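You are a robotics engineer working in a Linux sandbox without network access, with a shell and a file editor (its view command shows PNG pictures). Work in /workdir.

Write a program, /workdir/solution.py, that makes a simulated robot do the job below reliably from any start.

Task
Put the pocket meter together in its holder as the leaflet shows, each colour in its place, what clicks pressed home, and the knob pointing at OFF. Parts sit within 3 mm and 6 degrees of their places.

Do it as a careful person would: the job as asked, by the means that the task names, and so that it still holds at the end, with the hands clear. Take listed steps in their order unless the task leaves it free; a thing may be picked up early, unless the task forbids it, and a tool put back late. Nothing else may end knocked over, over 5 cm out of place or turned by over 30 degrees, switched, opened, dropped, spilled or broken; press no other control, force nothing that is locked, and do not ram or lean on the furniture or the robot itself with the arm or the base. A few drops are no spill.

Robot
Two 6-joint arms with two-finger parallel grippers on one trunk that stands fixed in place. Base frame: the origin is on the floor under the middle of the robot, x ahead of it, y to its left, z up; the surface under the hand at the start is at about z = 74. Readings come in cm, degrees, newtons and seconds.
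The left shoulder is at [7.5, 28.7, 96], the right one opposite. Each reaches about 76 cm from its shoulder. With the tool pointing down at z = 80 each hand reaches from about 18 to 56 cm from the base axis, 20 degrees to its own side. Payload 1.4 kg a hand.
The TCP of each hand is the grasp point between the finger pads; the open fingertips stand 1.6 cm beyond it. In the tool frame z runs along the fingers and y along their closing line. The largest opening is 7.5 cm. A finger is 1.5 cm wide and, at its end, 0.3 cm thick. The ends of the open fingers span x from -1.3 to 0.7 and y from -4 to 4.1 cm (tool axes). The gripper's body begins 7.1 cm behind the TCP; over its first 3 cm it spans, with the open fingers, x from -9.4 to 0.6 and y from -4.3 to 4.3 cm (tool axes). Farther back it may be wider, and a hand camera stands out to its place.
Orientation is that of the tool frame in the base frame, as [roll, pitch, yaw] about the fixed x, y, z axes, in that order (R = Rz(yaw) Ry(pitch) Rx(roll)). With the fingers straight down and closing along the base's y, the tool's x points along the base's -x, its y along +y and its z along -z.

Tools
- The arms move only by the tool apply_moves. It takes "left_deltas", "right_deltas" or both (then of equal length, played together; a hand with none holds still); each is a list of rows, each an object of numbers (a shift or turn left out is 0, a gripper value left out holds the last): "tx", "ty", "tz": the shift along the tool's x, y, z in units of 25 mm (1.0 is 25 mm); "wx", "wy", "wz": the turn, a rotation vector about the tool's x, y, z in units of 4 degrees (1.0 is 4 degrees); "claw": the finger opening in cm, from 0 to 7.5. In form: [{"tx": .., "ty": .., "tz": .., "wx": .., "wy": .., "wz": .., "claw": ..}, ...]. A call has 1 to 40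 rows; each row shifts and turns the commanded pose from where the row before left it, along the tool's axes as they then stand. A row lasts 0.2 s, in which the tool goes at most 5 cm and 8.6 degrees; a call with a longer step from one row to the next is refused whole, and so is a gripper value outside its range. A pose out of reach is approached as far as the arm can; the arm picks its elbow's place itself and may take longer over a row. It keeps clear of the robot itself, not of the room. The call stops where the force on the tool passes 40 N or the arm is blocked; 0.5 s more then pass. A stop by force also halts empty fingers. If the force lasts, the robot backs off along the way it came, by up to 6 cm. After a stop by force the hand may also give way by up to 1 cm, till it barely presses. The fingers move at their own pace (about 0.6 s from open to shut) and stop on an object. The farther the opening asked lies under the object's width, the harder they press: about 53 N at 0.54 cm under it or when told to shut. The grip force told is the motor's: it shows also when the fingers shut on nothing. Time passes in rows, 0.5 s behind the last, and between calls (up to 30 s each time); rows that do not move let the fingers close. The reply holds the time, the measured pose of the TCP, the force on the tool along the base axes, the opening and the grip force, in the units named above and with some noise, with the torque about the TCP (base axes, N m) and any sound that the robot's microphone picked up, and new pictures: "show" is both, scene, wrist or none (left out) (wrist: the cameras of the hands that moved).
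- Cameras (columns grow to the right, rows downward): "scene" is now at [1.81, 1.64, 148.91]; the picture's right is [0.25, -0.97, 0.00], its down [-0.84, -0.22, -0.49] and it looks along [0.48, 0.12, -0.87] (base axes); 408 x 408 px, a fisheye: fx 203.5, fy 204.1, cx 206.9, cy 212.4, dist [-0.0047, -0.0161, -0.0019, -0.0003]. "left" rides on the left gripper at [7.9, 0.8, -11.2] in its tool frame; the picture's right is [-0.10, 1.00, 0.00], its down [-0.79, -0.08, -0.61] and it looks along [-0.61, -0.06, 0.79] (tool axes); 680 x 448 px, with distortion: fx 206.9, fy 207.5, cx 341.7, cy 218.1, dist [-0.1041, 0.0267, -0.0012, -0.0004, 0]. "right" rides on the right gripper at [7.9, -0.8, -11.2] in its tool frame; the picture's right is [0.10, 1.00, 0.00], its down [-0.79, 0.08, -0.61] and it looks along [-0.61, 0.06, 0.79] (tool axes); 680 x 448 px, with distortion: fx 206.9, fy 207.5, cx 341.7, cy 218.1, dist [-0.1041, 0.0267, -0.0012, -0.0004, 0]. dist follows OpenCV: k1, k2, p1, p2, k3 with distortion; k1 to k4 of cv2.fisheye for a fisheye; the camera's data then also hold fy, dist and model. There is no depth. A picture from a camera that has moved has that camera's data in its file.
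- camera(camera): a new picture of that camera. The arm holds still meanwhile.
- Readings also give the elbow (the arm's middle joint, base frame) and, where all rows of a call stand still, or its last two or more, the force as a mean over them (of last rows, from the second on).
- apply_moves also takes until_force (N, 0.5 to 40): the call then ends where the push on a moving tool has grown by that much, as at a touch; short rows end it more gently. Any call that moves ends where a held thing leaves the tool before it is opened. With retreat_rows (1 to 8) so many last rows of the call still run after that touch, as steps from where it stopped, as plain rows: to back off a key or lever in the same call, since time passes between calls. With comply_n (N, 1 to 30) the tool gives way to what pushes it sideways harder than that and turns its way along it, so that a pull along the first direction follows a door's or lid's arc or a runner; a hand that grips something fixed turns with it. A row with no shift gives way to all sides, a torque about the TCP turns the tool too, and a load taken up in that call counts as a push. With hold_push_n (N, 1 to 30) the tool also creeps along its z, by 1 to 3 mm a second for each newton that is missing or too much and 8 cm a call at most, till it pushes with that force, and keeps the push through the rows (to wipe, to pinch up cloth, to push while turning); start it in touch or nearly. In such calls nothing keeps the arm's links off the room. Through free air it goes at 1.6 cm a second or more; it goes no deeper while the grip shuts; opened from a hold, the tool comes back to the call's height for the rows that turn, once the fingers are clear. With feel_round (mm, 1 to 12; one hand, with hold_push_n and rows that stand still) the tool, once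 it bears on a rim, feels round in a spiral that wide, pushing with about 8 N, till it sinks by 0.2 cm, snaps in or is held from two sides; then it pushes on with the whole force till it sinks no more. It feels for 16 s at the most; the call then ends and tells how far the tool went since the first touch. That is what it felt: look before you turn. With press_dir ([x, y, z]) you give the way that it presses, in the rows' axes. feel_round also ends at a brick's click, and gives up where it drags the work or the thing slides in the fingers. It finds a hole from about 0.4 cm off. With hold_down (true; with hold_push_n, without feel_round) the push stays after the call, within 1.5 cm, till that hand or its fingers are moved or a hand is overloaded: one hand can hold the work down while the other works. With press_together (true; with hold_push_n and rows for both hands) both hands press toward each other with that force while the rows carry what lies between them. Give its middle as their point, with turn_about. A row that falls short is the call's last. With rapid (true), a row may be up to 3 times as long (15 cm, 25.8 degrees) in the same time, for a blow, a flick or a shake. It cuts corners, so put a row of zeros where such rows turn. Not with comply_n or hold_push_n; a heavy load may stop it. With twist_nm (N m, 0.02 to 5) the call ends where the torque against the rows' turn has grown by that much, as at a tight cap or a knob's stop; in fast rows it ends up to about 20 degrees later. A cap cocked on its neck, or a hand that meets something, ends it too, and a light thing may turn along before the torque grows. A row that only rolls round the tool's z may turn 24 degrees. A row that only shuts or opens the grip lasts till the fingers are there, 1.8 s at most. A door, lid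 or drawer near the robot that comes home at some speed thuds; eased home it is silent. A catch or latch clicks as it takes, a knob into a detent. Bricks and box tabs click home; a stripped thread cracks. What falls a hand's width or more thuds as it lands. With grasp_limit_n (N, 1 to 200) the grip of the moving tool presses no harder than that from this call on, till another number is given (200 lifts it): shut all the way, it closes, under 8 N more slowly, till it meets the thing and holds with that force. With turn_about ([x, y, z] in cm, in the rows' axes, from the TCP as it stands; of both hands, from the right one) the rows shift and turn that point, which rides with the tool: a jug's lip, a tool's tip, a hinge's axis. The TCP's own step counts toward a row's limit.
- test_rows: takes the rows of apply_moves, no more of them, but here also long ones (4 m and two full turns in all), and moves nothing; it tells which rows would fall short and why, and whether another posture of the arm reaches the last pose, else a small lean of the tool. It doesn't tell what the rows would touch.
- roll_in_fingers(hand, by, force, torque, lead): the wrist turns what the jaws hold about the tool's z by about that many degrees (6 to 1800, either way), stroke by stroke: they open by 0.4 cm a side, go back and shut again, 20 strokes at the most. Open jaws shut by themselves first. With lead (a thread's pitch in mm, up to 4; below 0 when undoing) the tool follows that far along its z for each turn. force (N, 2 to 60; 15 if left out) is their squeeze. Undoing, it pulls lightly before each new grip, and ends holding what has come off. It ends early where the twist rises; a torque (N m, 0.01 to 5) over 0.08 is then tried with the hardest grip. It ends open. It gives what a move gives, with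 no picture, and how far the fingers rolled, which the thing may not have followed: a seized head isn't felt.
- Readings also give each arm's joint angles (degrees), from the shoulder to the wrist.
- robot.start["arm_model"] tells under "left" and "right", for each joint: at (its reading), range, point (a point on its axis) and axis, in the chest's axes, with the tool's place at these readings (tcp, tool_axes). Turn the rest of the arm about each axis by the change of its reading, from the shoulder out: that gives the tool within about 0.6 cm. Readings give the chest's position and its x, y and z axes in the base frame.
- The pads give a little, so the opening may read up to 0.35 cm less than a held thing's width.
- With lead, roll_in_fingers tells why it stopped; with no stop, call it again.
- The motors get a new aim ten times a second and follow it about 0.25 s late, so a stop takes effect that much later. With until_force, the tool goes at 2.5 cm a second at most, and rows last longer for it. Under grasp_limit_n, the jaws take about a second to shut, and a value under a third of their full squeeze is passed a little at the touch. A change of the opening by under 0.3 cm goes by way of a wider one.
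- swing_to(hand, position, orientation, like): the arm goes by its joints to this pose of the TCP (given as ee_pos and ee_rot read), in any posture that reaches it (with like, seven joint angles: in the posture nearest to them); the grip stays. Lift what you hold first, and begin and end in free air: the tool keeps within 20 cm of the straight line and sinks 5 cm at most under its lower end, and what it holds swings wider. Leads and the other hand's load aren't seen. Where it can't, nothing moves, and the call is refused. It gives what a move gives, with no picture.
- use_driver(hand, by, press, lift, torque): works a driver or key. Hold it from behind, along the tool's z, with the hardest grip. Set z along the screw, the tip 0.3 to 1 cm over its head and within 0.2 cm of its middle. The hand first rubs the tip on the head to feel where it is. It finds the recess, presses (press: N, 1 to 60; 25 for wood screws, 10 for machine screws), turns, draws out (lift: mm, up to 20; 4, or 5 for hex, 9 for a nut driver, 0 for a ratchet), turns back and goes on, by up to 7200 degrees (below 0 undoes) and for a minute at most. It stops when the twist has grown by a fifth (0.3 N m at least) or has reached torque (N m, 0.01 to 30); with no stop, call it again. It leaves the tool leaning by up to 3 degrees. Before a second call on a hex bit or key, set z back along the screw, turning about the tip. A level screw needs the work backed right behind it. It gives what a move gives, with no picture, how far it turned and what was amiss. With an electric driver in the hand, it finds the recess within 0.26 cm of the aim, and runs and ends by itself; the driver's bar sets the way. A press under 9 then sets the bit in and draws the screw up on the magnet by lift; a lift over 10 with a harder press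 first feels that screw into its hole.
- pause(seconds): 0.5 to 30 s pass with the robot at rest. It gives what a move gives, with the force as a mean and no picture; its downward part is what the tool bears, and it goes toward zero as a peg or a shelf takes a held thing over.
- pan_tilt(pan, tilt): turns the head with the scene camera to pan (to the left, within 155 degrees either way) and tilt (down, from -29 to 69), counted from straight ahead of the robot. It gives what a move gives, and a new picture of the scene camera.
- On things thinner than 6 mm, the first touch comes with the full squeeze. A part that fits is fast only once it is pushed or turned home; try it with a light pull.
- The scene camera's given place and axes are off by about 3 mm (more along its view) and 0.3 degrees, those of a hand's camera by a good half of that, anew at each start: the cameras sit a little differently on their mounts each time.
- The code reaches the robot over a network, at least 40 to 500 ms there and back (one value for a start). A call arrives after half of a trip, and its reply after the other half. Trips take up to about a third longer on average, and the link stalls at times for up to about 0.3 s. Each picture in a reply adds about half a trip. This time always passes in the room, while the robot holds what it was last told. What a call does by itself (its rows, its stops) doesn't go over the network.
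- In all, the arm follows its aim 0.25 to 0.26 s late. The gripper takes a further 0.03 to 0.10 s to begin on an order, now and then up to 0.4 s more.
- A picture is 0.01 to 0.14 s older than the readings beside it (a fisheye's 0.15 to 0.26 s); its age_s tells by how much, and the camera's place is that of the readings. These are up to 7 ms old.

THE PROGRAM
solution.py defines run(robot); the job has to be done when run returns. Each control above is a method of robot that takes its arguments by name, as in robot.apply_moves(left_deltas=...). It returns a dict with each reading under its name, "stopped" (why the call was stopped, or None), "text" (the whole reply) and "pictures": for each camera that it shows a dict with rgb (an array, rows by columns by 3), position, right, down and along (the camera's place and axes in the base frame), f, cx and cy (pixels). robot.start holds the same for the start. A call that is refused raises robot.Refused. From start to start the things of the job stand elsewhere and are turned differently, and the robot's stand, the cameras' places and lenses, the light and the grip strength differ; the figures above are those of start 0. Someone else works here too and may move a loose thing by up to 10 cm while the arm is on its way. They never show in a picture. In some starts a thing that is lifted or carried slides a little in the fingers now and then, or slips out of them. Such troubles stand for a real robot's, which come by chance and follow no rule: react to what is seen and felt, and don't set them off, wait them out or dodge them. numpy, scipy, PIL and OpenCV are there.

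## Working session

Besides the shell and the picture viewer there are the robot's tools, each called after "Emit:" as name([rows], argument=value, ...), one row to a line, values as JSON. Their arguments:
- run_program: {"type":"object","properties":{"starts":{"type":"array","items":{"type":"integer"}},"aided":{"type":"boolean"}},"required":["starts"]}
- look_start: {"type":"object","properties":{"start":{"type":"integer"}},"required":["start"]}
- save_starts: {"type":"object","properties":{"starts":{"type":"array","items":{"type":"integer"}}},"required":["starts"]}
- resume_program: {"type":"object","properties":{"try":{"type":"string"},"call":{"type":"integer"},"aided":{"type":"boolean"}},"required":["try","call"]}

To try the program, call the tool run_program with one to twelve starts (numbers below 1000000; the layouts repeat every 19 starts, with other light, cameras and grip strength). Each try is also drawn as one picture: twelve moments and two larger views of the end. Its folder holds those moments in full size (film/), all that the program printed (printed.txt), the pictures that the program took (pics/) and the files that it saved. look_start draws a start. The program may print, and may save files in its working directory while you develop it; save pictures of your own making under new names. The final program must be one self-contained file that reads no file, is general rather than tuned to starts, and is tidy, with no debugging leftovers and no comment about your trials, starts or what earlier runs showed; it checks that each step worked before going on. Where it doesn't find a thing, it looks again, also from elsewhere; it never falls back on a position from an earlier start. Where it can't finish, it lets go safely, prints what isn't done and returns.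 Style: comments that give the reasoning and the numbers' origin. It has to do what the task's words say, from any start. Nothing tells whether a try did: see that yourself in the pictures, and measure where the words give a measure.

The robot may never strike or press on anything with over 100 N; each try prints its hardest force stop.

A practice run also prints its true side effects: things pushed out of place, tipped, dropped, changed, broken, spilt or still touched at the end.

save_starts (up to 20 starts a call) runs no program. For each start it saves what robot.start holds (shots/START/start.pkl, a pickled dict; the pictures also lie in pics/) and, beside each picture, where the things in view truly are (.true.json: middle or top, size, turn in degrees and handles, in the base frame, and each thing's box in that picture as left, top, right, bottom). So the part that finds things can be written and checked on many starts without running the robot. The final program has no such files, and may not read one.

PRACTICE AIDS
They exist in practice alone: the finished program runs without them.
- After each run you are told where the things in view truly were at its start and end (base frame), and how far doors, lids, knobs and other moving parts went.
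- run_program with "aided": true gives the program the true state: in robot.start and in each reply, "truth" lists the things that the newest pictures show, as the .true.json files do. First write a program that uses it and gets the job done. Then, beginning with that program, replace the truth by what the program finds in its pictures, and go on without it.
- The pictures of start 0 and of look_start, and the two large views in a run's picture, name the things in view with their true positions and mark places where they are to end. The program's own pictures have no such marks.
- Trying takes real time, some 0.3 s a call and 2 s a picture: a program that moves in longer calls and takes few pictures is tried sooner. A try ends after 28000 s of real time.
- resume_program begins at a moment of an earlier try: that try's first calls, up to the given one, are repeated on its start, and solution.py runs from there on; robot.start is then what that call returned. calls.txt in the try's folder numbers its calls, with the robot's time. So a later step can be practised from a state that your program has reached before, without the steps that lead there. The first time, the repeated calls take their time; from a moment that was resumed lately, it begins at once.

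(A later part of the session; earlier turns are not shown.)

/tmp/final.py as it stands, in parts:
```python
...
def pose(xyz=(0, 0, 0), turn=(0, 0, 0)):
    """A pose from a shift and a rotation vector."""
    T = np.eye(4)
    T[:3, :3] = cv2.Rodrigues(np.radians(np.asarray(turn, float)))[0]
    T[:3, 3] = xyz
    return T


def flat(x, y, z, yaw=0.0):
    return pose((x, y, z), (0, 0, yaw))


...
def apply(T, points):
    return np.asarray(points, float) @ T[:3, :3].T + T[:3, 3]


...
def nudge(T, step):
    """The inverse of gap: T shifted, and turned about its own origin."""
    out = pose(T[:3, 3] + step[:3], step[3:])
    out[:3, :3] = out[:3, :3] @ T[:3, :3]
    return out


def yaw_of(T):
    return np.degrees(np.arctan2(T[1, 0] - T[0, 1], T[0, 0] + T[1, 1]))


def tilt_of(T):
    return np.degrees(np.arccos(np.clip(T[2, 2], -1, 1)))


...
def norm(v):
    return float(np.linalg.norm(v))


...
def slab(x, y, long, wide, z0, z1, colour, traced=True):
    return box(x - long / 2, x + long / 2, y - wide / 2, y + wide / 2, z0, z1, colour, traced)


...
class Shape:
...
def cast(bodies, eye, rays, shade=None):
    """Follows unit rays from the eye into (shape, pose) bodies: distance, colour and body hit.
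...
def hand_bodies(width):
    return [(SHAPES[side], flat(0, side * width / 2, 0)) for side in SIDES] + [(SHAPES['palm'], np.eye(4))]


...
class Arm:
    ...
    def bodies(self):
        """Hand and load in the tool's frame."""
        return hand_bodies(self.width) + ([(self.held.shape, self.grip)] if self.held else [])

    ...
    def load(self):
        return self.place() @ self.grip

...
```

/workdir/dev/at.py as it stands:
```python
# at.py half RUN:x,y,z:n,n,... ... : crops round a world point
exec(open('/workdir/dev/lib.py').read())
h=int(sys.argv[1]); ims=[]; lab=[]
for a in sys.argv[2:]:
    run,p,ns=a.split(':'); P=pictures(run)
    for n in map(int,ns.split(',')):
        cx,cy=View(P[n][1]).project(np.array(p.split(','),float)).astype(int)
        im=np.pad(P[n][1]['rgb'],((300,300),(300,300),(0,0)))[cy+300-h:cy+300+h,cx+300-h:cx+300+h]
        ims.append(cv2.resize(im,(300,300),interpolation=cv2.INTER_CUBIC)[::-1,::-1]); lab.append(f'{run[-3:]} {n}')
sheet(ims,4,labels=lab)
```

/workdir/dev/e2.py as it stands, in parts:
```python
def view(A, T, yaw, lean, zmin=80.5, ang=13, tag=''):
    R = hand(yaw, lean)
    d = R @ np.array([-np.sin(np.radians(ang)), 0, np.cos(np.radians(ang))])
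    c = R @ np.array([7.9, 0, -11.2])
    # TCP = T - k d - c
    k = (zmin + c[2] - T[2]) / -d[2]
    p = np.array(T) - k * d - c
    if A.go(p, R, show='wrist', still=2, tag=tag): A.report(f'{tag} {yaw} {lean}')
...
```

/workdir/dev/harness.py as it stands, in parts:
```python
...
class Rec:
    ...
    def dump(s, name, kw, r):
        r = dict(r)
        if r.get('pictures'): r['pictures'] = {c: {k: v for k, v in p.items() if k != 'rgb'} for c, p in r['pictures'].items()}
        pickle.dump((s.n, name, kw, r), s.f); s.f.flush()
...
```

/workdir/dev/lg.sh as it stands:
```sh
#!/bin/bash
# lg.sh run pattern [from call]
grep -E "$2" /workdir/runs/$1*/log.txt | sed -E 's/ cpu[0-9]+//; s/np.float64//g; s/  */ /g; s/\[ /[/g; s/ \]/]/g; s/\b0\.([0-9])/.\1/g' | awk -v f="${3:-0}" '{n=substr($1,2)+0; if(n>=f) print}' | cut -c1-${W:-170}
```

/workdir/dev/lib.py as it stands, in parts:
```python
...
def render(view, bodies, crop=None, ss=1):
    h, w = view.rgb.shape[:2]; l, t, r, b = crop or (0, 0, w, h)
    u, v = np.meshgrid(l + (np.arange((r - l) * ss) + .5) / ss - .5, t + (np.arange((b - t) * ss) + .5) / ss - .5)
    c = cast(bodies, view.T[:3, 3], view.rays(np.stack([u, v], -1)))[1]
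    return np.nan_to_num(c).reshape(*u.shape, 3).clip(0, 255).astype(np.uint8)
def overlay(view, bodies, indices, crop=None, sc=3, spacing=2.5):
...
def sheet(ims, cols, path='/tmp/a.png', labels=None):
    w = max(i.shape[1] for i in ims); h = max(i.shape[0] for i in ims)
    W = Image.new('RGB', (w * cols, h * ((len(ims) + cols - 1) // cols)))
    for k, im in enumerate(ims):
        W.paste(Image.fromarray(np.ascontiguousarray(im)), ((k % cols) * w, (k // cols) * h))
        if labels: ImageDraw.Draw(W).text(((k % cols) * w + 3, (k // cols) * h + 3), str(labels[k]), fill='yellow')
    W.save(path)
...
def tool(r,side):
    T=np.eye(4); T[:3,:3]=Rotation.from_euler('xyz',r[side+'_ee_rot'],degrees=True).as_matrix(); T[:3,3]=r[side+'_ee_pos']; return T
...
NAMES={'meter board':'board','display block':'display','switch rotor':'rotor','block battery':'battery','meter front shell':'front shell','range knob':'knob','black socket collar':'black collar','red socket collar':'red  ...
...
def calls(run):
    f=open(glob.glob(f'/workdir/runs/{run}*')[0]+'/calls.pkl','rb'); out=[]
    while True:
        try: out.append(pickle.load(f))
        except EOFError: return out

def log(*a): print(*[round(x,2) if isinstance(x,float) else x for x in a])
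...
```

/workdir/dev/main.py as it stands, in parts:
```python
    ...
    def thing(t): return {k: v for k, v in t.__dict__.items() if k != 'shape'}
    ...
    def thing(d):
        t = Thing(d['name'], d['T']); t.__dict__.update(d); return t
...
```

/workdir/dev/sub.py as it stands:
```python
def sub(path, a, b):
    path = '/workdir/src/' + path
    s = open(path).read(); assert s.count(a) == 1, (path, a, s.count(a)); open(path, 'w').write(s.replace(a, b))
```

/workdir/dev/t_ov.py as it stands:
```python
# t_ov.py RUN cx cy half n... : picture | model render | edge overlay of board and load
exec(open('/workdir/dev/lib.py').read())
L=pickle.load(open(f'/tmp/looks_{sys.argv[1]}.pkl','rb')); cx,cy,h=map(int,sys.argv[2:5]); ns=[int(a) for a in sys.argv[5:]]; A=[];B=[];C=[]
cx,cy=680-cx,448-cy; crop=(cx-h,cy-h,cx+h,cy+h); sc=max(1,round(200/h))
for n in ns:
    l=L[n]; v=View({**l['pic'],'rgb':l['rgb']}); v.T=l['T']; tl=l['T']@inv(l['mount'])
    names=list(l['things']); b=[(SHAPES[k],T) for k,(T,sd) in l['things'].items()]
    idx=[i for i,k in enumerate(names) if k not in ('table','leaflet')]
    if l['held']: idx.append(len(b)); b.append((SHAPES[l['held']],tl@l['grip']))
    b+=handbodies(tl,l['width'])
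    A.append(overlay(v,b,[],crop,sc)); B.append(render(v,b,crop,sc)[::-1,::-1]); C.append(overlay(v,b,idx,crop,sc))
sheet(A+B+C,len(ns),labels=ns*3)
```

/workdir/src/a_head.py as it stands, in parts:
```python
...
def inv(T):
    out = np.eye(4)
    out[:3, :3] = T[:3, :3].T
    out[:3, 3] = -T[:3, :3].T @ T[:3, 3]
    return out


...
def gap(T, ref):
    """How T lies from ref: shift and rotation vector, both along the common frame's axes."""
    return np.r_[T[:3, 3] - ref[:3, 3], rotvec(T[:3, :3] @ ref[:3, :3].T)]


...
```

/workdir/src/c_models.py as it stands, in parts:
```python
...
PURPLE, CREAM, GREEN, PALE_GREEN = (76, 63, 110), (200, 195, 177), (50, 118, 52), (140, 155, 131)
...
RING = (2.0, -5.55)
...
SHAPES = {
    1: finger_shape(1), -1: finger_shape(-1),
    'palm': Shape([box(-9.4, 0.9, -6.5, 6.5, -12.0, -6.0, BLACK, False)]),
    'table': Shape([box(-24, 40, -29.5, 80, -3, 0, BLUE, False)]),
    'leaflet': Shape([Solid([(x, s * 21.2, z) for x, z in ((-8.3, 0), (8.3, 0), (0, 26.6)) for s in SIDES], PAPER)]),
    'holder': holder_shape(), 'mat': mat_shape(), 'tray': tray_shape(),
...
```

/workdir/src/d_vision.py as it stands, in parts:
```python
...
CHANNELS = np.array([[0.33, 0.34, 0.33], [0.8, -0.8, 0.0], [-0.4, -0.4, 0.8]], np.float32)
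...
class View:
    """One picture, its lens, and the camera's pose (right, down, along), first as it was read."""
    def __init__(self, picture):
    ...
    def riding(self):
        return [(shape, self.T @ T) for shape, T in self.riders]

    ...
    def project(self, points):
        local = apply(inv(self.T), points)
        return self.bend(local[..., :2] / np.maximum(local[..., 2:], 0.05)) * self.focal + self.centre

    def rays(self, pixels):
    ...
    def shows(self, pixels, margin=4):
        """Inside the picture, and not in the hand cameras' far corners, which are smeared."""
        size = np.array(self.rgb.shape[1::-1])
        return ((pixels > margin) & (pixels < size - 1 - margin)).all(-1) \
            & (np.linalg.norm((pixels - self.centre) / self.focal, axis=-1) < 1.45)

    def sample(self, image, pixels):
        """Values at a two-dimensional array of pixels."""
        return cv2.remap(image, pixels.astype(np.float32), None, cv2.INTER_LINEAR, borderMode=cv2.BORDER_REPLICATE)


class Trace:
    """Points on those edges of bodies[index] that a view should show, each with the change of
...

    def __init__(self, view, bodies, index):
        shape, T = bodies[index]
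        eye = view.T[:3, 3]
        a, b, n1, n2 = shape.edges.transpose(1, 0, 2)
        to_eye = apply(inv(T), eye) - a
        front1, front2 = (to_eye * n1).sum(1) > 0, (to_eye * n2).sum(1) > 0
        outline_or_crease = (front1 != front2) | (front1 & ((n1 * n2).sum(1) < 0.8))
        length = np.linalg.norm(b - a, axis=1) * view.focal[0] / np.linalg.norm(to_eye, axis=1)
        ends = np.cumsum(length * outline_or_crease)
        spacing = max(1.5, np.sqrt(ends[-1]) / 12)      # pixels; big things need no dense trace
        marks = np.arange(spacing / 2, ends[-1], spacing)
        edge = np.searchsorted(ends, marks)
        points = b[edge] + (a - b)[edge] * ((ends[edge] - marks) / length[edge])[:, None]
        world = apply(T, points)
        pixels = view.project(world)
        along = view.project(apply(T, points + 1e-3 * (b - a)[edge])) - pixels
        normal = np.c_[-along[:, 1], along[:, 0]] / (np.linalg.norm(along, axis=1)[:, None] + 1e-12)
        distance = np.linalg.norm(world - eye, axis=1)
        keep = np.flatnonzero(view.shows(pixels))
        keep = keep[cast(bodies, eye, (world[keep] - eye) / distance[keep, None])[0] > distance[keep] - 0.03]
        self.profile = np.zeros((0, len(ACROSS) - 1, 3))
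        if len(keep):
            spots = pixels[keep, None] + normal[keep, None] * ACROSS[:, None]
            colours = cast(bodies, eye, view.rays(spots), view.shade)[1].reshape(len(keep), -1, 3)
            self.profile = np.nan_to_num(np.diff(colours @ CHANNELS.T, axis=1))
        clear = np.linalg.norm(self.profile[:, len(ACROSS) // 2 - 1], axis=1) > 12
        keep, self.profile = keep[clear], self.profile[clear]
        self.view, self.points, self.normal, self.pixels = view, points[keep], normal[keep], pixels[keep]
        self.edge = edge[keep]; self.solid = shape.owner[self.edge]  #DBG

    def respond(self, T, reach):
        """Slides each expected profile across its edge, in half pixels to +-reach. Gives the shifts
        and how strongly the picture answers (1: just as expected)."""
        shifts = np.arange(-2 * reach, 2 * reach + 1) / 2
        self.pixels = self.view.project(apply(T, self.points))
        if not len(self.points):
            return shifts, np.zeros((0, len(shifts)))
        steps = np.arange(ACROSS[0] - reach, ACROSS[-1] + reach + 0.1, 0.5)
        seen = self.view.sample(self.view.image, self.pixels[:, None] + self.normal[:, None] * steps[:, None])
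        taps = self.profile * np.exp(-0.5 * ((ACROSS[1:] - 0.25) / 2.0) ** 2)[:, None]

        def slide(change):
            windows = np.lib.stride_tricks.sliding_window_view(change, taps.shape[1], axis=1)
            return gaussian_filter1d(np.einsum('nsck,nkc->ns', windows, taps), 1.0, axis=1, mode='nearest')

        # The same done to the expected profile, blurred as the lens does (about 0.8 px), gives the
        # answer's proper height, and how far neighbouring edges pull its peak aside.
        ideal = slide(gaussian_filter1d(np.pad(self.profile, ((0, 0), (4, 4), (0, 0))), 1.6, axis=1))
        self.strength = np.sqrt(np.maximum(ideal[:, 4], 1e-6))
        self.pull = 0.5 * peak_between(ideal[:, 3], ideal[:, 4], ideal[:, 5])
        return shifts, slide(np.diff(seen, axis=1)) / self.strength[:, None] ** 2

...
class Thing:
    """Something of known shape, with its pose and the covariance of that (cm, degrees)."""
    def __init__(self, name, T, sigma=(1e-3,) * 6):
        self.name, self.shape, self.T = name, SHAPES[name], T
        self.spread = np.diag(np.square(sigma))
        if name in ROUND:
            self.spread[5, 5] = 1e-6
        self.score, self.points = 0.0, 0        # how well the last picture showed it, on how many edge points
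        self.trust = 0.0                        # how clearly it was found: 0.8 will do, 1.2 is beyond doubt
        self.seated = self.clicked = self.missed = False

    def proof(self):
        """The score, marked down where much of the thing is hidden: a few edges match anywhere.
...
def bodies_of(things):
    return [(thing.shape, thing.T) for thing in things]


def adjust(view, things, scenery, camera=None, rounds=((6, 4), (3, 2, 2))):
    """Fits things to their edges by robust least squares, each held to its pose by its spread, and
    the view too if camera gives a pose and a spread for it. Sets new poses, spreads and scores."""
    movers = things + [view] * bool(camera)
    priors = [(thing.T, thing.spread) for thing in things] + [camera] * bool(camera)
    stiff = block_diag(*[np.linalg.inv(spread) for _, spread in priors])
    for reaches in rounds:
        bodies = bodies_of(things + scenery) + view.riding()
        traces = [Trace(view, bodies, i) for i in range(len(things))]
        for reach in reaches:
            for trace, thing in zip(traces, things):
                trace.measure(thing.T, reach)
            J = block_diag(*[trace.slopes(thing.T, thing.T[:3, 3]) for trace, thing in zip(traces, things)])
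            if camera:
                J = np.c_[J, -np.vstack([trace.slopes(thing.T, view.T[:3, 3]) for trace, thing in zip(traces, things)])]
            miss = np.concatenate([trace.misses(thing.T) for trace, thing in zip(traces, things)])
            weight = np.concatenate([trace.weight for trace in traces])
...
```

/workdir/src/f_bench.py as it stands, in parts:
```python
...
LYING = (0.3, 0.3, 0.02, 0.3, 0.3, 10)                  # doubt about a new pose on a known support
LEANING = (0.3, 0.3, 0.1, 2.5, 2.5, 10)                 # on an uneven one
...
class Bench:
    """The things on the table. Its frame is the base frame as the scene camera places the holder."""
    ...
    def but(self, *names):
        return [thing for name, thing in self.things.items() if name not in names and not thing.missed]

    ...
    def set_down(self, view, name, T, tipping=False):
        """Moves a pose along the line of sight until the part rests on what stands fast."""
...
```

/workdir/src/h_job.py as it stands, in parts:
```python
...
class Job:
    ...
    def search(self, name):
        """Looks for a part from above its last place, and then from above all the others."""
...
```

View /tmp/a.png

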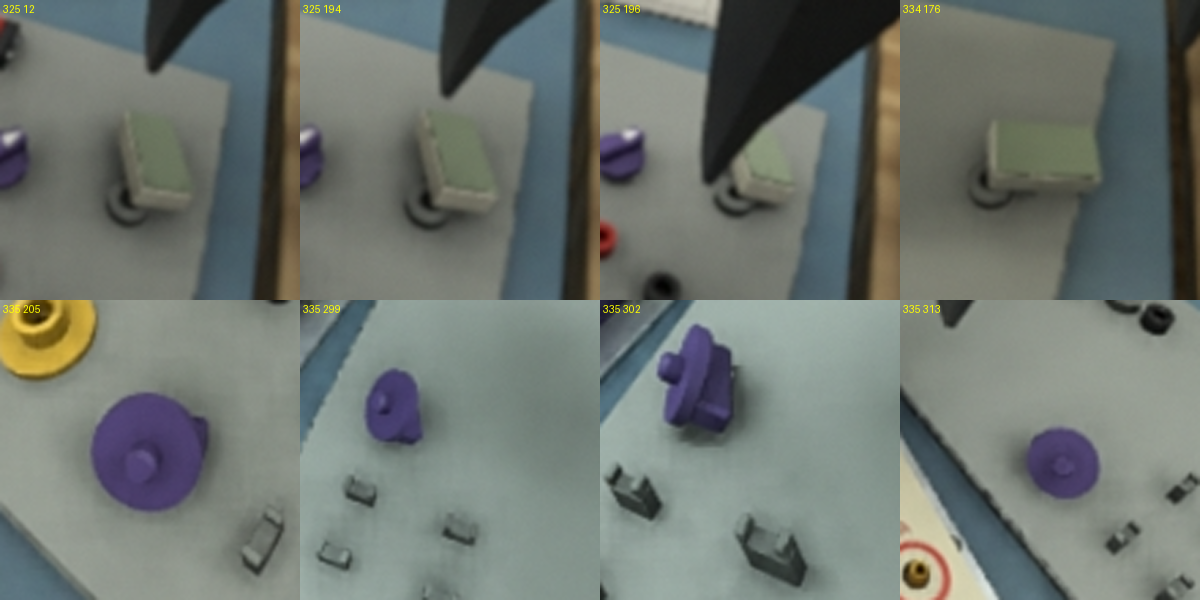

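```bash
cd /workdir && export OMP_NUM_THREADS=1 OPENBLAS_NUM_THREADS=1 && python dev/at.py 130 043_start335:37,-5,75.8:12,127,175,179,185,188,201,205 && W=130 dev/lg.sh 043_start335 'follow' 175 | sed -n '1,3p;16,22p'
```

```text
Traceback (most recent call last):
  File "/workdir/dev/at.py", line 9, in <module>
    ims.append(cv2.resize(im,(300,300),interpolation=cv2.INTER_CUBIC)[::-1,::-1]); lab.append(f'{run[-3:]} {n}')
               ~~~~~~~~~~^^^^^^^^^^^^^^^^^^^^^^^^^^^^^^^^^^^^^^^^^^^^
cv2.error: OpenCV(4.12.0) /io/opencv/modules/imgproc/src/resize.cpp:4208: error: (-215:Assertion failed) !ssize.empty() in function 'resize'
```

View /tmp/a.png

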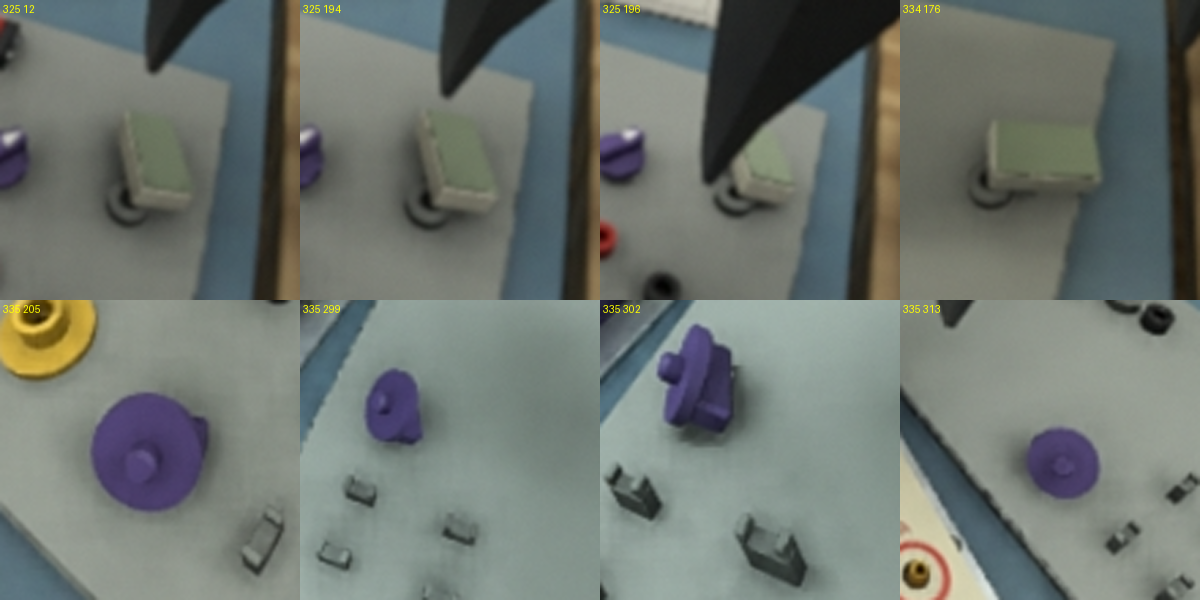

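```bash
cd /workdir && export OMP_NUM_THREADS=1 OPENBLAS_NUM_THREADS=1 && sed -i 's/.astype(int)$/.clip(0,(680,448)).astype(int)/' dev/at.py && python dev/at.py 130 043_start335:37,-5,75.8:12,127,175,179,185,188,201,205 && echo done
```

```text
done
```

View /tmp/a.png

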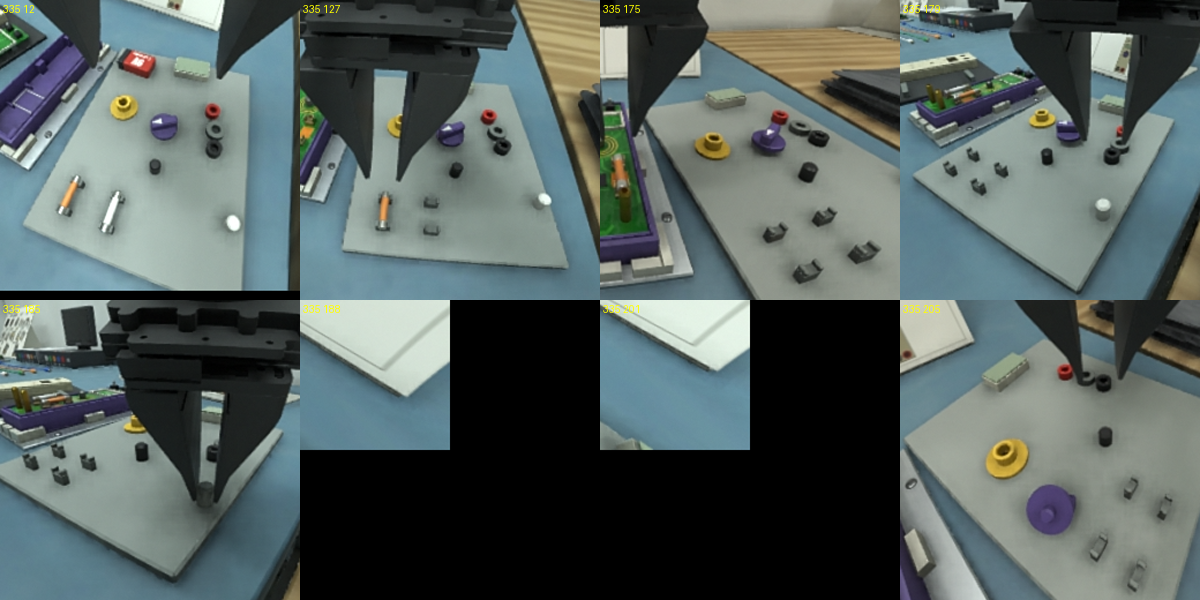

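```bash
cd /workdir && export OMP_NUM_THREADS=1 OPENBLAS_NUM_THREADS=1 && cat > /tmp/t.py <<'E'
exec(open('/workdir/dev/lib.py').read())
c={k[0]:k for k in calls('043_start335')}
last={}
for n in range(170,208):
    _,nm,kw,r=c[n]
    if nm=='apply_moves' and n in (186,187,202,203):
        side=[k for k in kw if 'deltas' in k][0].split('_')[0]; T=last[side]; o=[]
        for row in kw[side+'_deltas']:
            T=T@pose([2.5*row[k] for k in('tx','ty','tz')],[4*row[k] for k in('wx','wy','wz')]); o.append(T[:3,3].round().astype(int).tolist())
        print('   ',o[::2])
    if 'left_ee_pos' in r:
        last={s:tool(r,s) for s in('left','right')}
        if n>183 and (n<189 or n>199): print(n,nm,r['t'],r['left_ee_pos'],r['right_ee_pos'],r.get('heard'),r['left_contact_force'])
E
python /tmp/t.py; grep -h "find" runs/04[03]*/log.txt | grep -v nothing | awk '{n=substr($1,2)+0; if(n>20) print}' | wc -l; for d in runs/03[1-6]* runs/04[03]*; do python - $d <<'E'
import re,sys,numpy as np
last={}
for l in open(sys.argv[1]+'/log.txt'):
    m=re.match(r'\[(\d+) (\d+)s.*\] find (.*) merit (\S+) score (\S+) \d+ \[(.*?)\] (\S+) (\S+)',l)
    if 'STOPPED' in l or 'BACK' in l or re.search('PLAN.*False',l): last={k:v for k,v in last.items() if k not in l}
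    if m and float(m[5])>.5:
        p=np.array(m[6].split(),float)
        if m[3] in last and np.linalg.norm(p-last[m[3]][0])>1.5 and int(m[1])>17: print(sys.argv[1][5:],m[1],m[2]+'s',m[3],last[m[3]],'->',p,m[7],m[8])
        last[m[3]]=(p,m[7],m[8])
E
done
```

```text
184 apply_moves 345.2 [24.05, 47.06, 97.82] [32.58, -15.2, 77.8] None [0.9, 0.3, -0.3]
    [[33, -15, 79], [33, -15, 79], [33, -15, 80], [33, -15, 80]]
186 apply_moves 347.9 [24.05, 47.07, 97.82] [32.64, -15.15, 79.45] None [0.1, 0.3, -0.6]
    [[32, -15, 81], [32, -15, 85], [33, -13, 84], [35, -9, 84], [38, -2, 84], [40, 4, 84], [42, 8, 84], [43, 11, 84], [44, 11, 84]]
187 apply_moves 352.4 [24.05, 47.07, 97.83] [44.37, 10.85, 85.19] None [0.6, 0.3, -0.1]
200 apply_moves 371.3 [24.03, 47.09, 97.87] [44.37, 10.59, 83.12] None [0.9, 0.4, 0.0]
    [[44, 10, 86], [45, 8, 86], [44, 6, 86], [42, 2, 87], [40, -3, 88], [37, -9, 89], [34, -16, 91], [31, -23, 92], [29, -30, 94], [28, -36, 96], [26, -42, 96], [25, -45, 97], [24, -48, 97], [23, -50, 98], [23, -50, 98]]
202 apply_moves 379.3 [24.03, 47.1, 97.88] [22.81, -49.93, 97.67] None [0.3, 0.8, -0.3]
    [[24, 46, 98], [25, 44, 97], [25, 41, 96], [26, 36, 95], [28, 30, 93], [30, 23, 91], [31, 15, 89], [32, 8, 87], [32, 2, 86], [33, -2, 85], [33, -5, 84], [34, -7, 83], [34, -9, 83], [35, -8, 83]]
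203 apply_moves 385.4 [34.91, -8.03, 83.5] [22.82, -49.95, 97.71] None [0.5, -0.9, -0.8]
204 swing_to 386.3 [35.0, -7.99, 83.51] [22.82, -49.96, 97.72] None [-2.1, 1.9, -0.5]
206 apply_moves 392.5 [34.82, -8.12, 78.17] [22.83, -49.94, 97.76] None [0.4, -0.1, 0.0]
47
031_start196 158 372s rotor (array([ 38.06, -10.08,  74.8 ]), '0.0', '0.0') -> [34.67 -5.1  74.82] 0.0 0.17
031_start200 140 292s white button (array([ 50.44, -22.25,  74.8 ]), '0.0', '0.0') -> [ 47.77 -15.29  74.79] 0.0 0.07
032_start209 562 1120s orange fuse (array([50.63, -4.4 , 74.75]), '120.02', '0.0') -> [ 55.96 -10.46  74.76] 134.92 0.01
032_start209 569 1146s orange fuse (array([ 55.96, -10.46,  74.76]), '134.92', '0.01') -> [ 59.45 -14.4   74.73] 10.14 0.0
032_start210 39 129s white fuse (array([29.75, -9.44, 75.77]), '-3.43', '0.01') -> [35.13 -0.24 75.48] -1.32 0.01
032_start210 94 253s white fuse (array([35.13, -0.24, 75.48]), '-1.32', '0.01') -> [29.72 -9.46 75.76] -3.95 0.01
032_start210 119 314s orange fuse (array([30.13, -5.57, 75.9 ]), '-3.69', '0.0') -> [ 41.1  -10.03  74.79] 166.08 0.0
032_start210 121 319s orange fuse (array([ 41.1 , -10.03,  74.79]), '166.08', '0.0') -> [47.69 -8.55 74.79] 19.27 0.0
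032_start210 125 330s orange fuse (array([47.69, -8.55, 74.79]), '19.27', '0.0') -> [55.27  3.55 73.99] 57.65 0.0
032_start210 129 342s orange fuse (array([55.27,  3.55, 73.99]), '57.65', '0.0') -> [56.14 11.05 79.38] 58.15 0.01
032_start210 131 346s orange fuse (array([56.14, 11.05, 79.38]), '58.15', '0.01') -> [30.15 -5.53 75.76] -4.06 0.01
032_start214 245 483s front shell (array([48.13, 34.8 , 74.83]), '-6.74', '0.08') -> [46.07 32.5  74.87] -6.67 0.18
032_start216 154 332s white button (array([ 40.79, -19.21,  74.8 ]), '-0.0', '0.01') -> [59.48  4.34 74.  ] -0.0 0.01
032_start218 120 246s white button (array([53.08, -2.31, 74.8 ]), '-0.0', '0.0') -> [34.72 -0.4  74.81] -0.0 0.02
032_start222 60 156s board (array([43.56, 23.18, 75.81]), '-28.61', '0.13') -> [44.77 21.19 75.81] -22.67 0.06
033_start243 22 63s battery (array([48.64,  5.41, 74.8 ]), '131.0', '0.12') -> [48.76  1.73 74.8 ] 131.02 0.13
034_start255 177 391s display (array([ 50.85, -10.57,  74.8 ]), '163.8', '0.02') -> [49.61 -3.25 74.8 ] 162.24 0.05
035_start214 24 56s battery (array([56.79, -2.16, 74.8 ]), '90.43', '0.05') -> [50.63 -4.8  74.79] 89.53 0.16
036_start224 185 282s white fuse (array([32.93, -1.95, 75.9 ]), '7.3', '0.0') -> [45.95 14.76 77.62] 4.56 0.0
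040_start289 246 389s front shell (array([41.63, 31.47, 74.84]), '1.91', '0.13') -> [40.04 19.82 75.83] 0.73 0.4
040_start293 134 222s rotor (array([44.56, -3.76, 74.8 ]), '-0.0', '0.12') -> [ 45.8  -11.19  74.8 ] 0.0 0.06
043_start335 205 386s knob (array([39.31, -7.09, 74.8 ]), '124.73', '0.05') -> [34.63 -1.14 75.06] -140.21 28.58
043_start340 143 226s black button (array([ 46.14, -11.5 ,  74.8 ]), '-0.0', '0.01') -> [ 40.08 -17.98  74.77] -0.0 0.03
```

```bash
cd /workdir && export OMP_NUM_THREADS=1 OPENBLAS_NUM_THREADS=1 && python - <<'E'
import json,glob
for s in range(19):
    seen={}
    for f in glob.glob(f'shots/{s}/pics/*.true.json'):
        for t in json.load(open(f))['things']:
            if t.get('tilt',0)>1 and 'fuse' not in t['name'] and 'leaflet' not in t['name']: seen[t['name']]=(t['centre'],t['yaw'],t['tilt'],t['foot_top_z'])
    if seen: print(s,seen)
E
UPTO=205 python dev/replay.py 043_start325; UPTO=260 python dev/replay.py 043_start334; W=170 dev/lg.sh 043_start334 'display|shut|down|  in |grip|load' 175 | grep -v '] look' | head -40; python dev/t_ov.py 043_start334 340 280 60 181 188 190
```

```text
2 {'display block': ([41.6, -15.8, 76.1], 21.0, 15, [74.8, 77.3])}
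4 {'range knob': ([35.7, -8.3, 75.9], 35.0, 30, [73.9, 77.8])}
11 {'display block': ([50.9, -25.8, 76.0], 103.0, 14, [74.8, 77.3])}
Failure('it is nowhere to be seen')
043_start325 67
AssertionError((260, 'camera', 'camera'))
043_start334 84
[176 352s] recall display .54 199 [.08 .06 0. -.18 -.17 .93]
[176 352s] tipped display .58 .47 12.44 [10.45 6.75 0.] [51.49 -25.14 76.]
[176 352s] find display merit .4 score .58 195 [51.57 -25.36 75.54] 5.47 .03 [[.4, .53], [.34, .37], [.28, .23], [.28, .23], [.27, .33]]
[176 352s] PLAN display True ('right', (2.0), 'yaw', 5, 0, 'lean', 24, 1.0, (0, 0, 0), array([53.2, -1.5, 76.8]))
[181 361s] tipped display .52 .59 12.15 [12.01 1.85 -0.] [51.73 -25.29 75.96]
[181 361s] review display .28 .52 [-.11 -.14 -0. .02 .01 -6.45]
[181 361s] tipped display .27 .3 .88 [-.47 .74 -0.] [53.64 -25.2 75.59]
[181 361s] find display merit .22 score .27 235 [53.78 -25.08 74.79] -3.57 .02 [[.22, .27]]
[182 365s] down [-.05 -.06 -.09 -.04 .14 -.15]
[184 369s] shut 4.43 4.4 22.4
[185 369s] grip slip [-.04 0. -.04 -0. -.07 -0.] fit [.02 0. 0. -.04 -0. -.07] dz [-.02 -.07 -.01 -.01 .04 -.04]
[188 376s] load .45 [-.02 -.01 0. -.03 .05 .12] .56 [-.2 -.04 .18 .52 -4.21 3.33] SLID
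[190 379s] load .34 [0. 0. 0. -.01 0. -.05] .52 [.1 -.01 .23 2.04 6.68 6.79] SLID
[192 382s] load .41 [0. -0. 0. .06 -.07 .26] .42 [-.08 -0. .1 .4 -1.11 .97] 
[194 385s] load .43 [0. -0. 0. .05 -.09 .21] .43 [-.07 -.01 .1 .2 -.79 .6] 
[195 389s] in [.05 .04 .47 .27 -.43 -.79] [-4.6, -2.1, 5.5] 4.42 False
[197 391s] load .42 [-0. -0. 0. .03 -.07 .14] .43 [-.08 -0. .09 .15 -1.11 .41] 
[205 404s] load .43 [0. -0. -0. .01 -.07 .06] .43 [-.07 -0. .1 .01 -.57 .06] 
[206 408s] in [.11 -.01 .42 .03 -.62 -.04] [-5.2, -3.7, 5.6] 4.42 False
[208 410s] load .43 [0. -0. -0. .02 -.05 .09] .44 [-.04 -0. .01 -.16 -1.49 -.14] 
[212 416s] load .43 [-0. -0. -0. 0. -.06 .02] .43 [-.03 -0. .02 -.02 -.77 .09] 
[213 420s] in [.09 .01 .45 -.14 -.07 -.09] [-2.8, -2.0, 5.2] 4.42 False
[215 422s] load .41 [-0. -0. 0. .01 -.06 .01] .41 [-.07 -0. .09 -.08 -.88 -.05] 
[219 428s] load .4 [0. -0. -0. .01 -.09 .03] .4 [-.01 -0. -0. .04 -.77 .26] 
[220 432s] in [.08 .04 .46 -.08 -.36 -.11] [-3.5, -2.1, 5.3] 4.42 False
[222 434s] load .43 [0. 0. -0. 0. -.03 .01] .44 [-.06 0. .06 -.02 -.9 -.01] 
[225 438s] load .42 [0. -0. -0. -.04 -.05 -.13] .45 [0. -.01 -.03 -.41 -.73 -.52] 
[226 442s] in [.1 .07 .42 -0. -.09 .31] [-3.1, -1.2, 5.6] 4.42 False
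[228 444s] load .42 [0. 0. -0. -.03 -.09 -.14] .43 [-.08 -0. .1 -.38 -1.15 -.66] 
[233 452s] load .41 [-0. -0. 0. -.01 -.09 -.07] .43 [-.08 -0. .08 -.24 -1.42 -.52] 
[234 456s] in [.09 .02 .39 -.65 -.07 .24] [-2.8, -3.2, 5.4] 4.42 False
[236 458s] load .45 [-0. -0. -0. -.01 -.15 -.05] .49 [-.07 -.01 .06 -.34 -1.87 -.45] 
[236 458s] BACK display
[238 463s] load .57 [-0. 0. 0. .03 -.04 .16] .57 [-.04 -0. 0. -.02 -1.32 .14] 
[240 466s] load .29 [-0. -0. 0. .03 .03 .2] .27 [.02 -.01 .01 .21 1.07 .79] 
[244 472s] load .28 [0. -0. 0. .01 0. .12] .26 [.03 -0. .07 .19 2.11 .63] 
[245 476s] in [.22 .11 .32 .84 -.57 -.05] [-1.7, -1.2, 4.8] 4.42 False
[248 480s] PLAN display True ('right', (2.0), 'yaw', 46, 1, 'lean', 24, 1.0, (0, 0, 0), array([53.2, -1.5, 76.8]))
[254 492s] down [.08 -.08 .02 -.22 -.11 -.14]
[256 495s] shut 4.33 4.4 21.5
```

```bash
cd /workdir && export OMP_NUM_THREADS=1 OPENBLAS_NUM_THREADS=1 && cat > dev/t_lean.py <<'E'
exec(open('/workdir/dev/lib.py').read())
def load(run,n):
    l=pickle.load(open(f'/tmp/looks_{run}.pkl','rb'))[n]
    v=View({**l['pic'],'rgb':l['rgb']}); v.T=l['T']; v.riders=[(s,inv(l['mount'])@T) for s,T in hand_bodies(l['width'])]
    b=Bench(); b.things={k:Thing(k,T) for k,(T,sd) in l['things'].items()}
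    for k,(T,sd) in l['things'].items(): b[k].seated=sd
    return v,b
if __name__=='__main__':
  A=[];B=[];C=[]
  for run,n,p,yaw in (('043_start325',194,(41.7,-15.4),111),('043_start325',16,(41.7,-15.4),111),('043_start334',176,(51.5,-25.3),13),('043_start334',181,(51.5,-25.3),13)):
    v,b=load(run,n); b.things.pop('display',None); t=Thing('display',flat(*p,75.4,yaw))
    for r in ((6,4),(4,3),(3,2)):
        t=Thing('display',b.set_down(v,'display',t.T,True),LEANING); adjust(v,[t],b.but(),rounds=(r,))
    print(run,n,t.score,t.points,apply(t.T,t.shape.middle),yaw_of(t.T),tilt_of(t.T),b['holder'].T[:3,3])
    c=v.project(apply(t.T,t.shape.middle)).astype(int); h=75 if n==181 else 37; crop=(c[0]-h,c[1]-h,c[0]+h,c[1]+h); bs=bodies_of([t]+b.but())+v.riding(); sc=300//(2*h)
    A.append(overlay(v,bs,[],crop,sc)); B.append(render(v,bs,crop,sc)[::-1,::-1]); C.append(overlay(v,bs,[0],crop,sc))
  sheet(A+B+C,4)
E
python dev/t_lean.py && echo ok
```

```text
043_start325 194 0.4814095543267912 184 [ 41.926 -15.318  75.992] 107.81386205149195 14.222656284516253 [39.058  8.217 74.   ]
043_start325 16 0.4875379935258412 188 [ 41.675 -15.462  76.12 ] 109.47323011580743 14.603339712469753 [39.057  8.215 74.   ]
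043_start334 176 0.44380045748912117 200 [ 51.427 -25.229  75.997] 20.277299100335206 13.159943059702037 [49.02  -1.51  74.001]
043_start334 181 0.6002021135666264 250 [ 51.714 -25.317  75.971] 9.340295816921717 11.167169521840469 [49.02  -1.51  74.001]
ok
```

View /tmp/a.png

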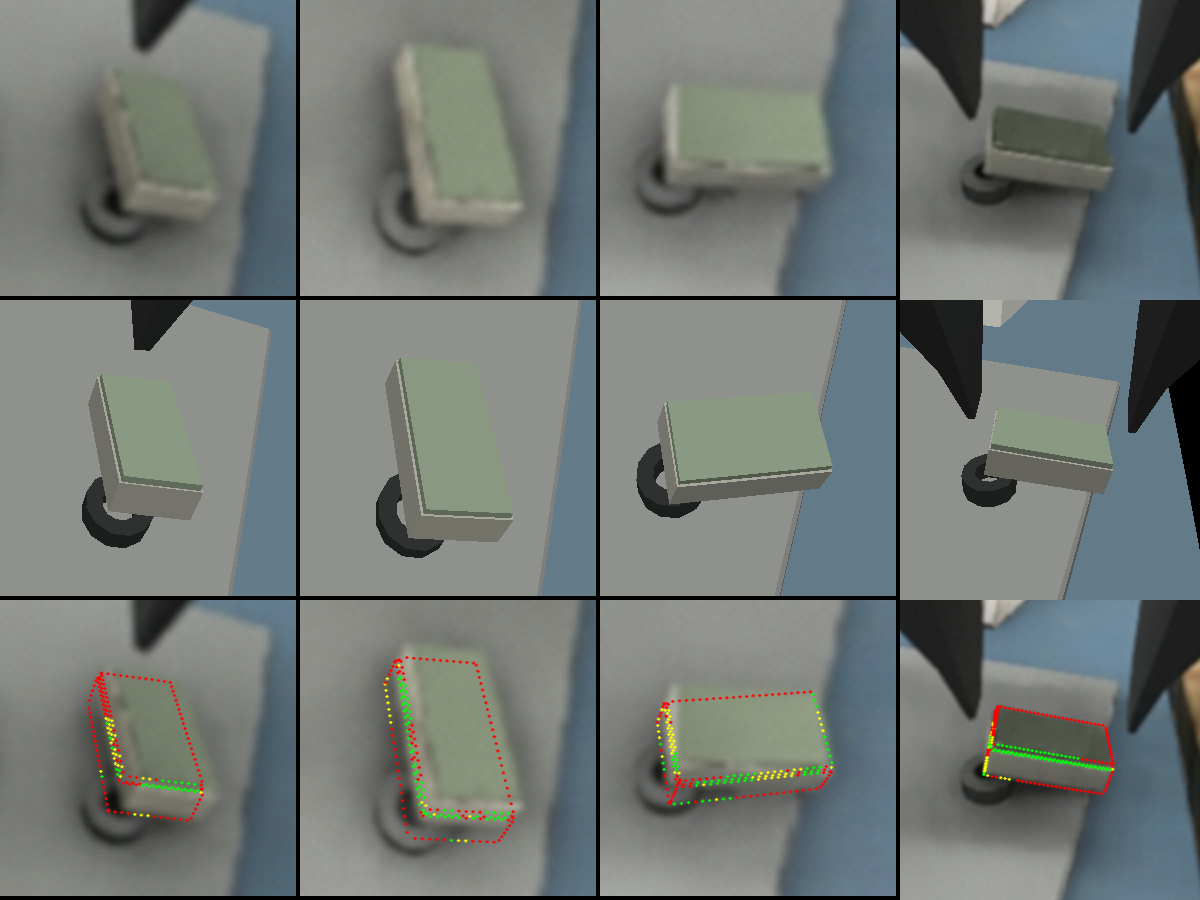

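```bash
cd /workdir && export OMP_NUM_THREADS=1 OPENBLAS_NUM_THREADS=1 && cp -r src old/src043 && time (for d in runs/043* runs/040_start{285,292,293,299}; do r=$(basename $d); n=$(grep -m1 'SNAP front_shell' $d/log.txt | awk '{print $NF}'); [ -f /tmp/looks_$r.pkl ] || SRC=/workdir/old/src${r:0:3} UPTO=$((n+1)) python dev/replay.py $r | tail -1; done)
```

```text
043_start324 73
043_start328 75
043_start329 63
043_start332 70
043_start333 84
043_start335 85
043_start339 63
043_start340 67
043_start341 66
040_start285 64
040_start292 74
040_start293 69
040_start299 83
real	8m46.032s
user	8m25.622s
sys	0m6.870s
```

```bash
cd /workdir && export OMP_NUM_THREADS=1 OPENBLAS_NUM_THREADS=1 && cat > /tmp/ed.py <<'E'
exec(open('dev/sub.py').read())
sub('d_vision.py','''    def __init__(self, view, bodies, index):
        shape, T = bodies[index]
''','''    def __init__(self, view, bodies, index, gains=1):
        (shape, T), self.gains = bodies[index], gains
''')
sub('d_vision.py','np.diff(colours @ CHANNELS.T, axis=1))','np.diff(colours @ CHANNELS.T * gains, axis=1))')
sub('d_vision.py','''        seen = self.view.sample(self.view.image, self.pixels[:, None] + self.normal[:, None] * steps[:, None])
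''','''        seen = self.view.sample(self.view.image, self.pixels[:, None] + self.normal[:, None] * steps[:, None]) * self.gains
''')
sub('d_vision.py','''        self.seated = self.clicked = self.missed = False
''','''        self.seated = self.clicked = self.missed = False
        self.gains = 1
''')
sub('d_vision.py','[Trace(view, bodies, i) for i in range(len(things))]','[Trace(view, bodies, i, thing.gains) for i, thing in enumerate(things)]')
E
python /tmp/ed.py; cat > dev/mk_disp.py <<'E'
exec(open('/workdir/dev/lib.py').read())
out=[]
for f in sorted(glob.glob('/tmp/looks_04[03]*.pkl')):
    st=int(f[-7:-4]); L=pickle.load(open(f,'rb')); tr={}
    for c in ('left','right','scene'):
        for t in json.load(open(f'/workdir/shots/{st%19}/pics/000_{c}.true.json'))['things']: tr[NAMES.get(t['name'],t['name'])]=t
    if 'holder' not in tr: tr['holder']={'centre':[53.5,18,0]}
    d=tr['display']; rel=flat(*(np.array(d['centre'])-[*tr['holder']['centre'][:2],74]),d['yaw']+90); got=[]
    for n,l in L.items():
        if l['held']=='display': break
        T=l['things']['holder'][0]@rel
        if d['tilt']>3:
            s=np.sign(apply(inv(T)@l['things']['mat'][0],(*RING,0))[1]); T=T@pose(turn=(s*d['tilt'],0,0))
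        T=T@pose(-SHAPES['display'].middle); v=View({**l['pic'],'rgb':l['rgb']}); v.T=l['T']; dist=norm(T[:3,3]-v.T[:3,3])
        pts=apply(T,SHAPES['display'].points); px=v.project(pts)
        v.riders=[(s,inv(l['mount'])@M) for s,M in hand_bodies(l['width'])]
        if dist<32 and v.shows(px).all() and (cast(v.riding(),v.T[:3,3],v.rays(px))[2]<0).mean()>.7 and not l['held']: got.append((st,n,dist,T,l))
    pick=got[:1]+got[-2:] if d['tilt']<3 else got
    out+=pick; print(st,[(g[1],round(g[2])) for g in pick],end=' ')
pickle.dump(out,open('/tmp/disp.pkl','wb'))
E
python dev/mk_disp.py; cat > dev/t_disp2.py <<'E'
exec(open('/workdir/dev/lib.py').read())
D=pickle.load(open('/tmp/disp.pkl','rb')); log=lambda *a: None
def setup(l):
    v=View({**l['pic'],'rgb':l['rgb']}); v.T=l['T']; v.riders=[(s,inv(l['mount'])@T) for s,T in hand_bodies(l['width'])]
    b=Bench(); b.things={k:Thing(k,T) for k,(T,sd) in l['things'].items() if k!='display'}
    for k in b.things: b[k].seated=l['things'][k][1]
    return v,b
def model(side,top=PALE_GREEN,traced=True): return Shape([slab(0, 0, 2.4, 4.4, 0, 1.16, side,traced), slab(0, 0, 2.26, 4.3, 1.16, 1.39, top)])
if __name__=='__main__':
  S=[(setup(l),T,st,dist) for st,n,dist,T,l in D]
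  for tag,g,m in eval(sys.argv[1]):
    SHAPES['display']=m; rng=np.random.default_rng(0); R=[]
    for (v,b),T,st,dist in S:
      for k in range(2):
        t=Thing('display',nudge(T,rng.normal(size=6)*(.15,.15,0,0,0,4)),LYING); t.gains=np.array(g); adjust(v,[t],b.but(),rounds=((6,4),(3,2)))
        e=gap(t.T,T); away=(T[:3,3]-v.T[:3,3])[:2]; away/=norm(away)
        f=Thing('display',nudge(T,np.array([0,0,0,0,0,50]) if k else np.r_[apply(T,(1,1,0))-T[:3,3],0,0,0]),LYING); f.gains=np.array(g); adjust(v,[f],b.but(),rounds=((3,2),))
        R.append((st%19 in(2,11),dist<16,t.score,norm(e[:2]),e[:2]@away,abs(e[5]),f.score,t.points))
    R=np.array(R); print(tag)
    for lean,near in itertools.product((0,1),(0,1)):
        r=R[(R[:,0]==lean)&(R[:,1]==near)]; print('   lean',lean,'near',near,len(r),'score %.2f min %.2f | err %.2f max %.2f away %.2f yaw %.1f max %.1f | false %.2f max %.2f pts %d'%(r[:,2].mean(),r[:,2].min(),r[:,3].mean(),r[:,3].max(),r[:,4].mean(),r[:,5].mean(),r[:,5].max(),r[:,6].mean(),r[:,6].max(),r[:,7].mean()))
E
time python dev/t_disp2.py "[('now',(1,1,1),model(DULL_WHITE)),('chroma',(.3,2.5,2.5),model(DULL_WHITE)),('chroma bright',(.3,2.5,2.5),model((225,225,208))),('chroma top',(.2,2.5,2.5),model((225,225,208),traced=False))]"
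```

```text
285 [(16, 24), (172, 20), (174, 16)] 289 [(16, 29), (213, 19), (215, 16)] 292 [(21, 12), (205, 19), (207, 16)] 293 [(12, 32), (203, 19), (205, 16)] 299 [(10, 31), (265, 20), (267, 16)] 324 [(12, 31), (205, 19), (207, 16)] 325 [(12, 28), (16, 26), (113, 30), (137, 22), (139, 19), (176, 27), (194, 27), (196, 31), (198, 24)] 328 [(12, 32), (197, 20), (199, 16)] 329 [(12, 32), (182, 19), (184, 16)] 332 [(12, 31), (172, 21), (174, 16)] 333 [(16, 30), (246, 20), (248, 16)] 334 [(12, 28), (14, 32), (16, 26), (65, 29), (67, 27), (88, 30), (90, 29), (108, 31), (111, 26), (132, 19), (134, 16), (155, 21), (157, 17), (176, 25), (179, 19), (181, 16)] 335 [(17, 23), (252, 21), (254, 16)] 339 [(17, 24), (175, 20), (177, 16)] 340 [(117, 30), (186, 19), (188, 16)] 341 [(12, 31), (182, 19), (184, 16)] now
   lean 0 near 0 66 score 0.72 min 0.50 | err 0.07 max 0.28 away -0.01 yaw 0.5 max 1.4 | false 0.17 max 0.36 pts 201
   lean 0 near 1 18 score 0.64 min 0.27 | err 0.05 max 0.21 away 0.01 yaw 0.5 max 3.3 | false 0.13 max 0.21 pts 233
   lean 1 near 0 48 score 0.61 min 0.40 | err 0.21 max 0.51 away -0.04 yaw 3.4 max 16.9 | false 0.27 max 0.70 pts 192
   lean 1 near 1 2 score 0.78 min 0.77 | err 0.03 max 0.03 away -0.00 yaw 0.6 max 0.6 | false 0.11 max 0.15 pts 261
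chroma
   lean 0 near 0 66 score 0.84 min 0.56 | err 0.05 max 0.11 away 0.02 yaw 0.4 max 1.3 | false 0.15 max 0.33 pts 201
   lean 0 near 1 18 score 0.75 min 0.65 | err 0.05 max 0.10 away 0.02 yaw 0.4 max 0.8 | false 0.11 max 0.18 pts 233
   lean 1 near 0 48 score 0.68 min 0.42 | err 0.16 max 0.65 away 0.04 yaw 3.4 max 13.2 | false 0.20 max 0.76 pts 185
   lean 1 near 1 2 score 0.83 min 0.83 | err 0.04 max 0.04 away 0.04 yaw 0.5 max 0.5 | false 0.13 max 0.16 pts 251
chroma bright
   lean 0 near 0 66 score 0.83 min 0.56 | err 0.05 max 0.13 away 0.03 yaw 0.4 max 1.3 | false 0.14 max 0.34 pts 201
   lean 0 near 1 18 score 0.73 min 0.63 | err 0.05 max 0.10 away 0.02 yaw 0.4 max 0.8 | false 0.10 max 0.16 pts 233
   lean 1 near 0 48 score 0.70 min 0.45 | err 0.16 max 0.69 away 0.04 yaw 3.2 max 13.0 | false 0.19 max 0.78 pts 186
   lean 1 near 1 2 score 0.82 min 0.82 | err 0.03 max 0.03 away 0.03 yaw 0.6 max 0.6 | false 0.11 max 0.14 pts 251
chroma top
   lean 0 near 0 66 score 0.84 min 0.51 | err 0.05 max 0.14 away 0.03 yaw 0.4 max 1.6 | false 0.14 max 0.32 pts 122
   lean 0 near 1 18 score 0.74 min 0.59 | err 0.06 max 0.10 away 0.03 yaw 0.4 max 0.7 | false 0.09 max 0.16 pts 170
   lean 1 near 0 48 score 0.71 min 0.44 | err 0.16 max 0.63 away 0.03 yaw 3.2 max 18.9 | false 0.19 max 0.83 pts 112
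   lean 1 near 1 2 score 0.87 min 0.87 | err 0.02 max 0.02 away 0.02 yaw 0.7 max 0.8 | false 0.13 max 0.17 pts 193
real	0m15.001s
user	0m13.535s
sys	0m1.464s
```

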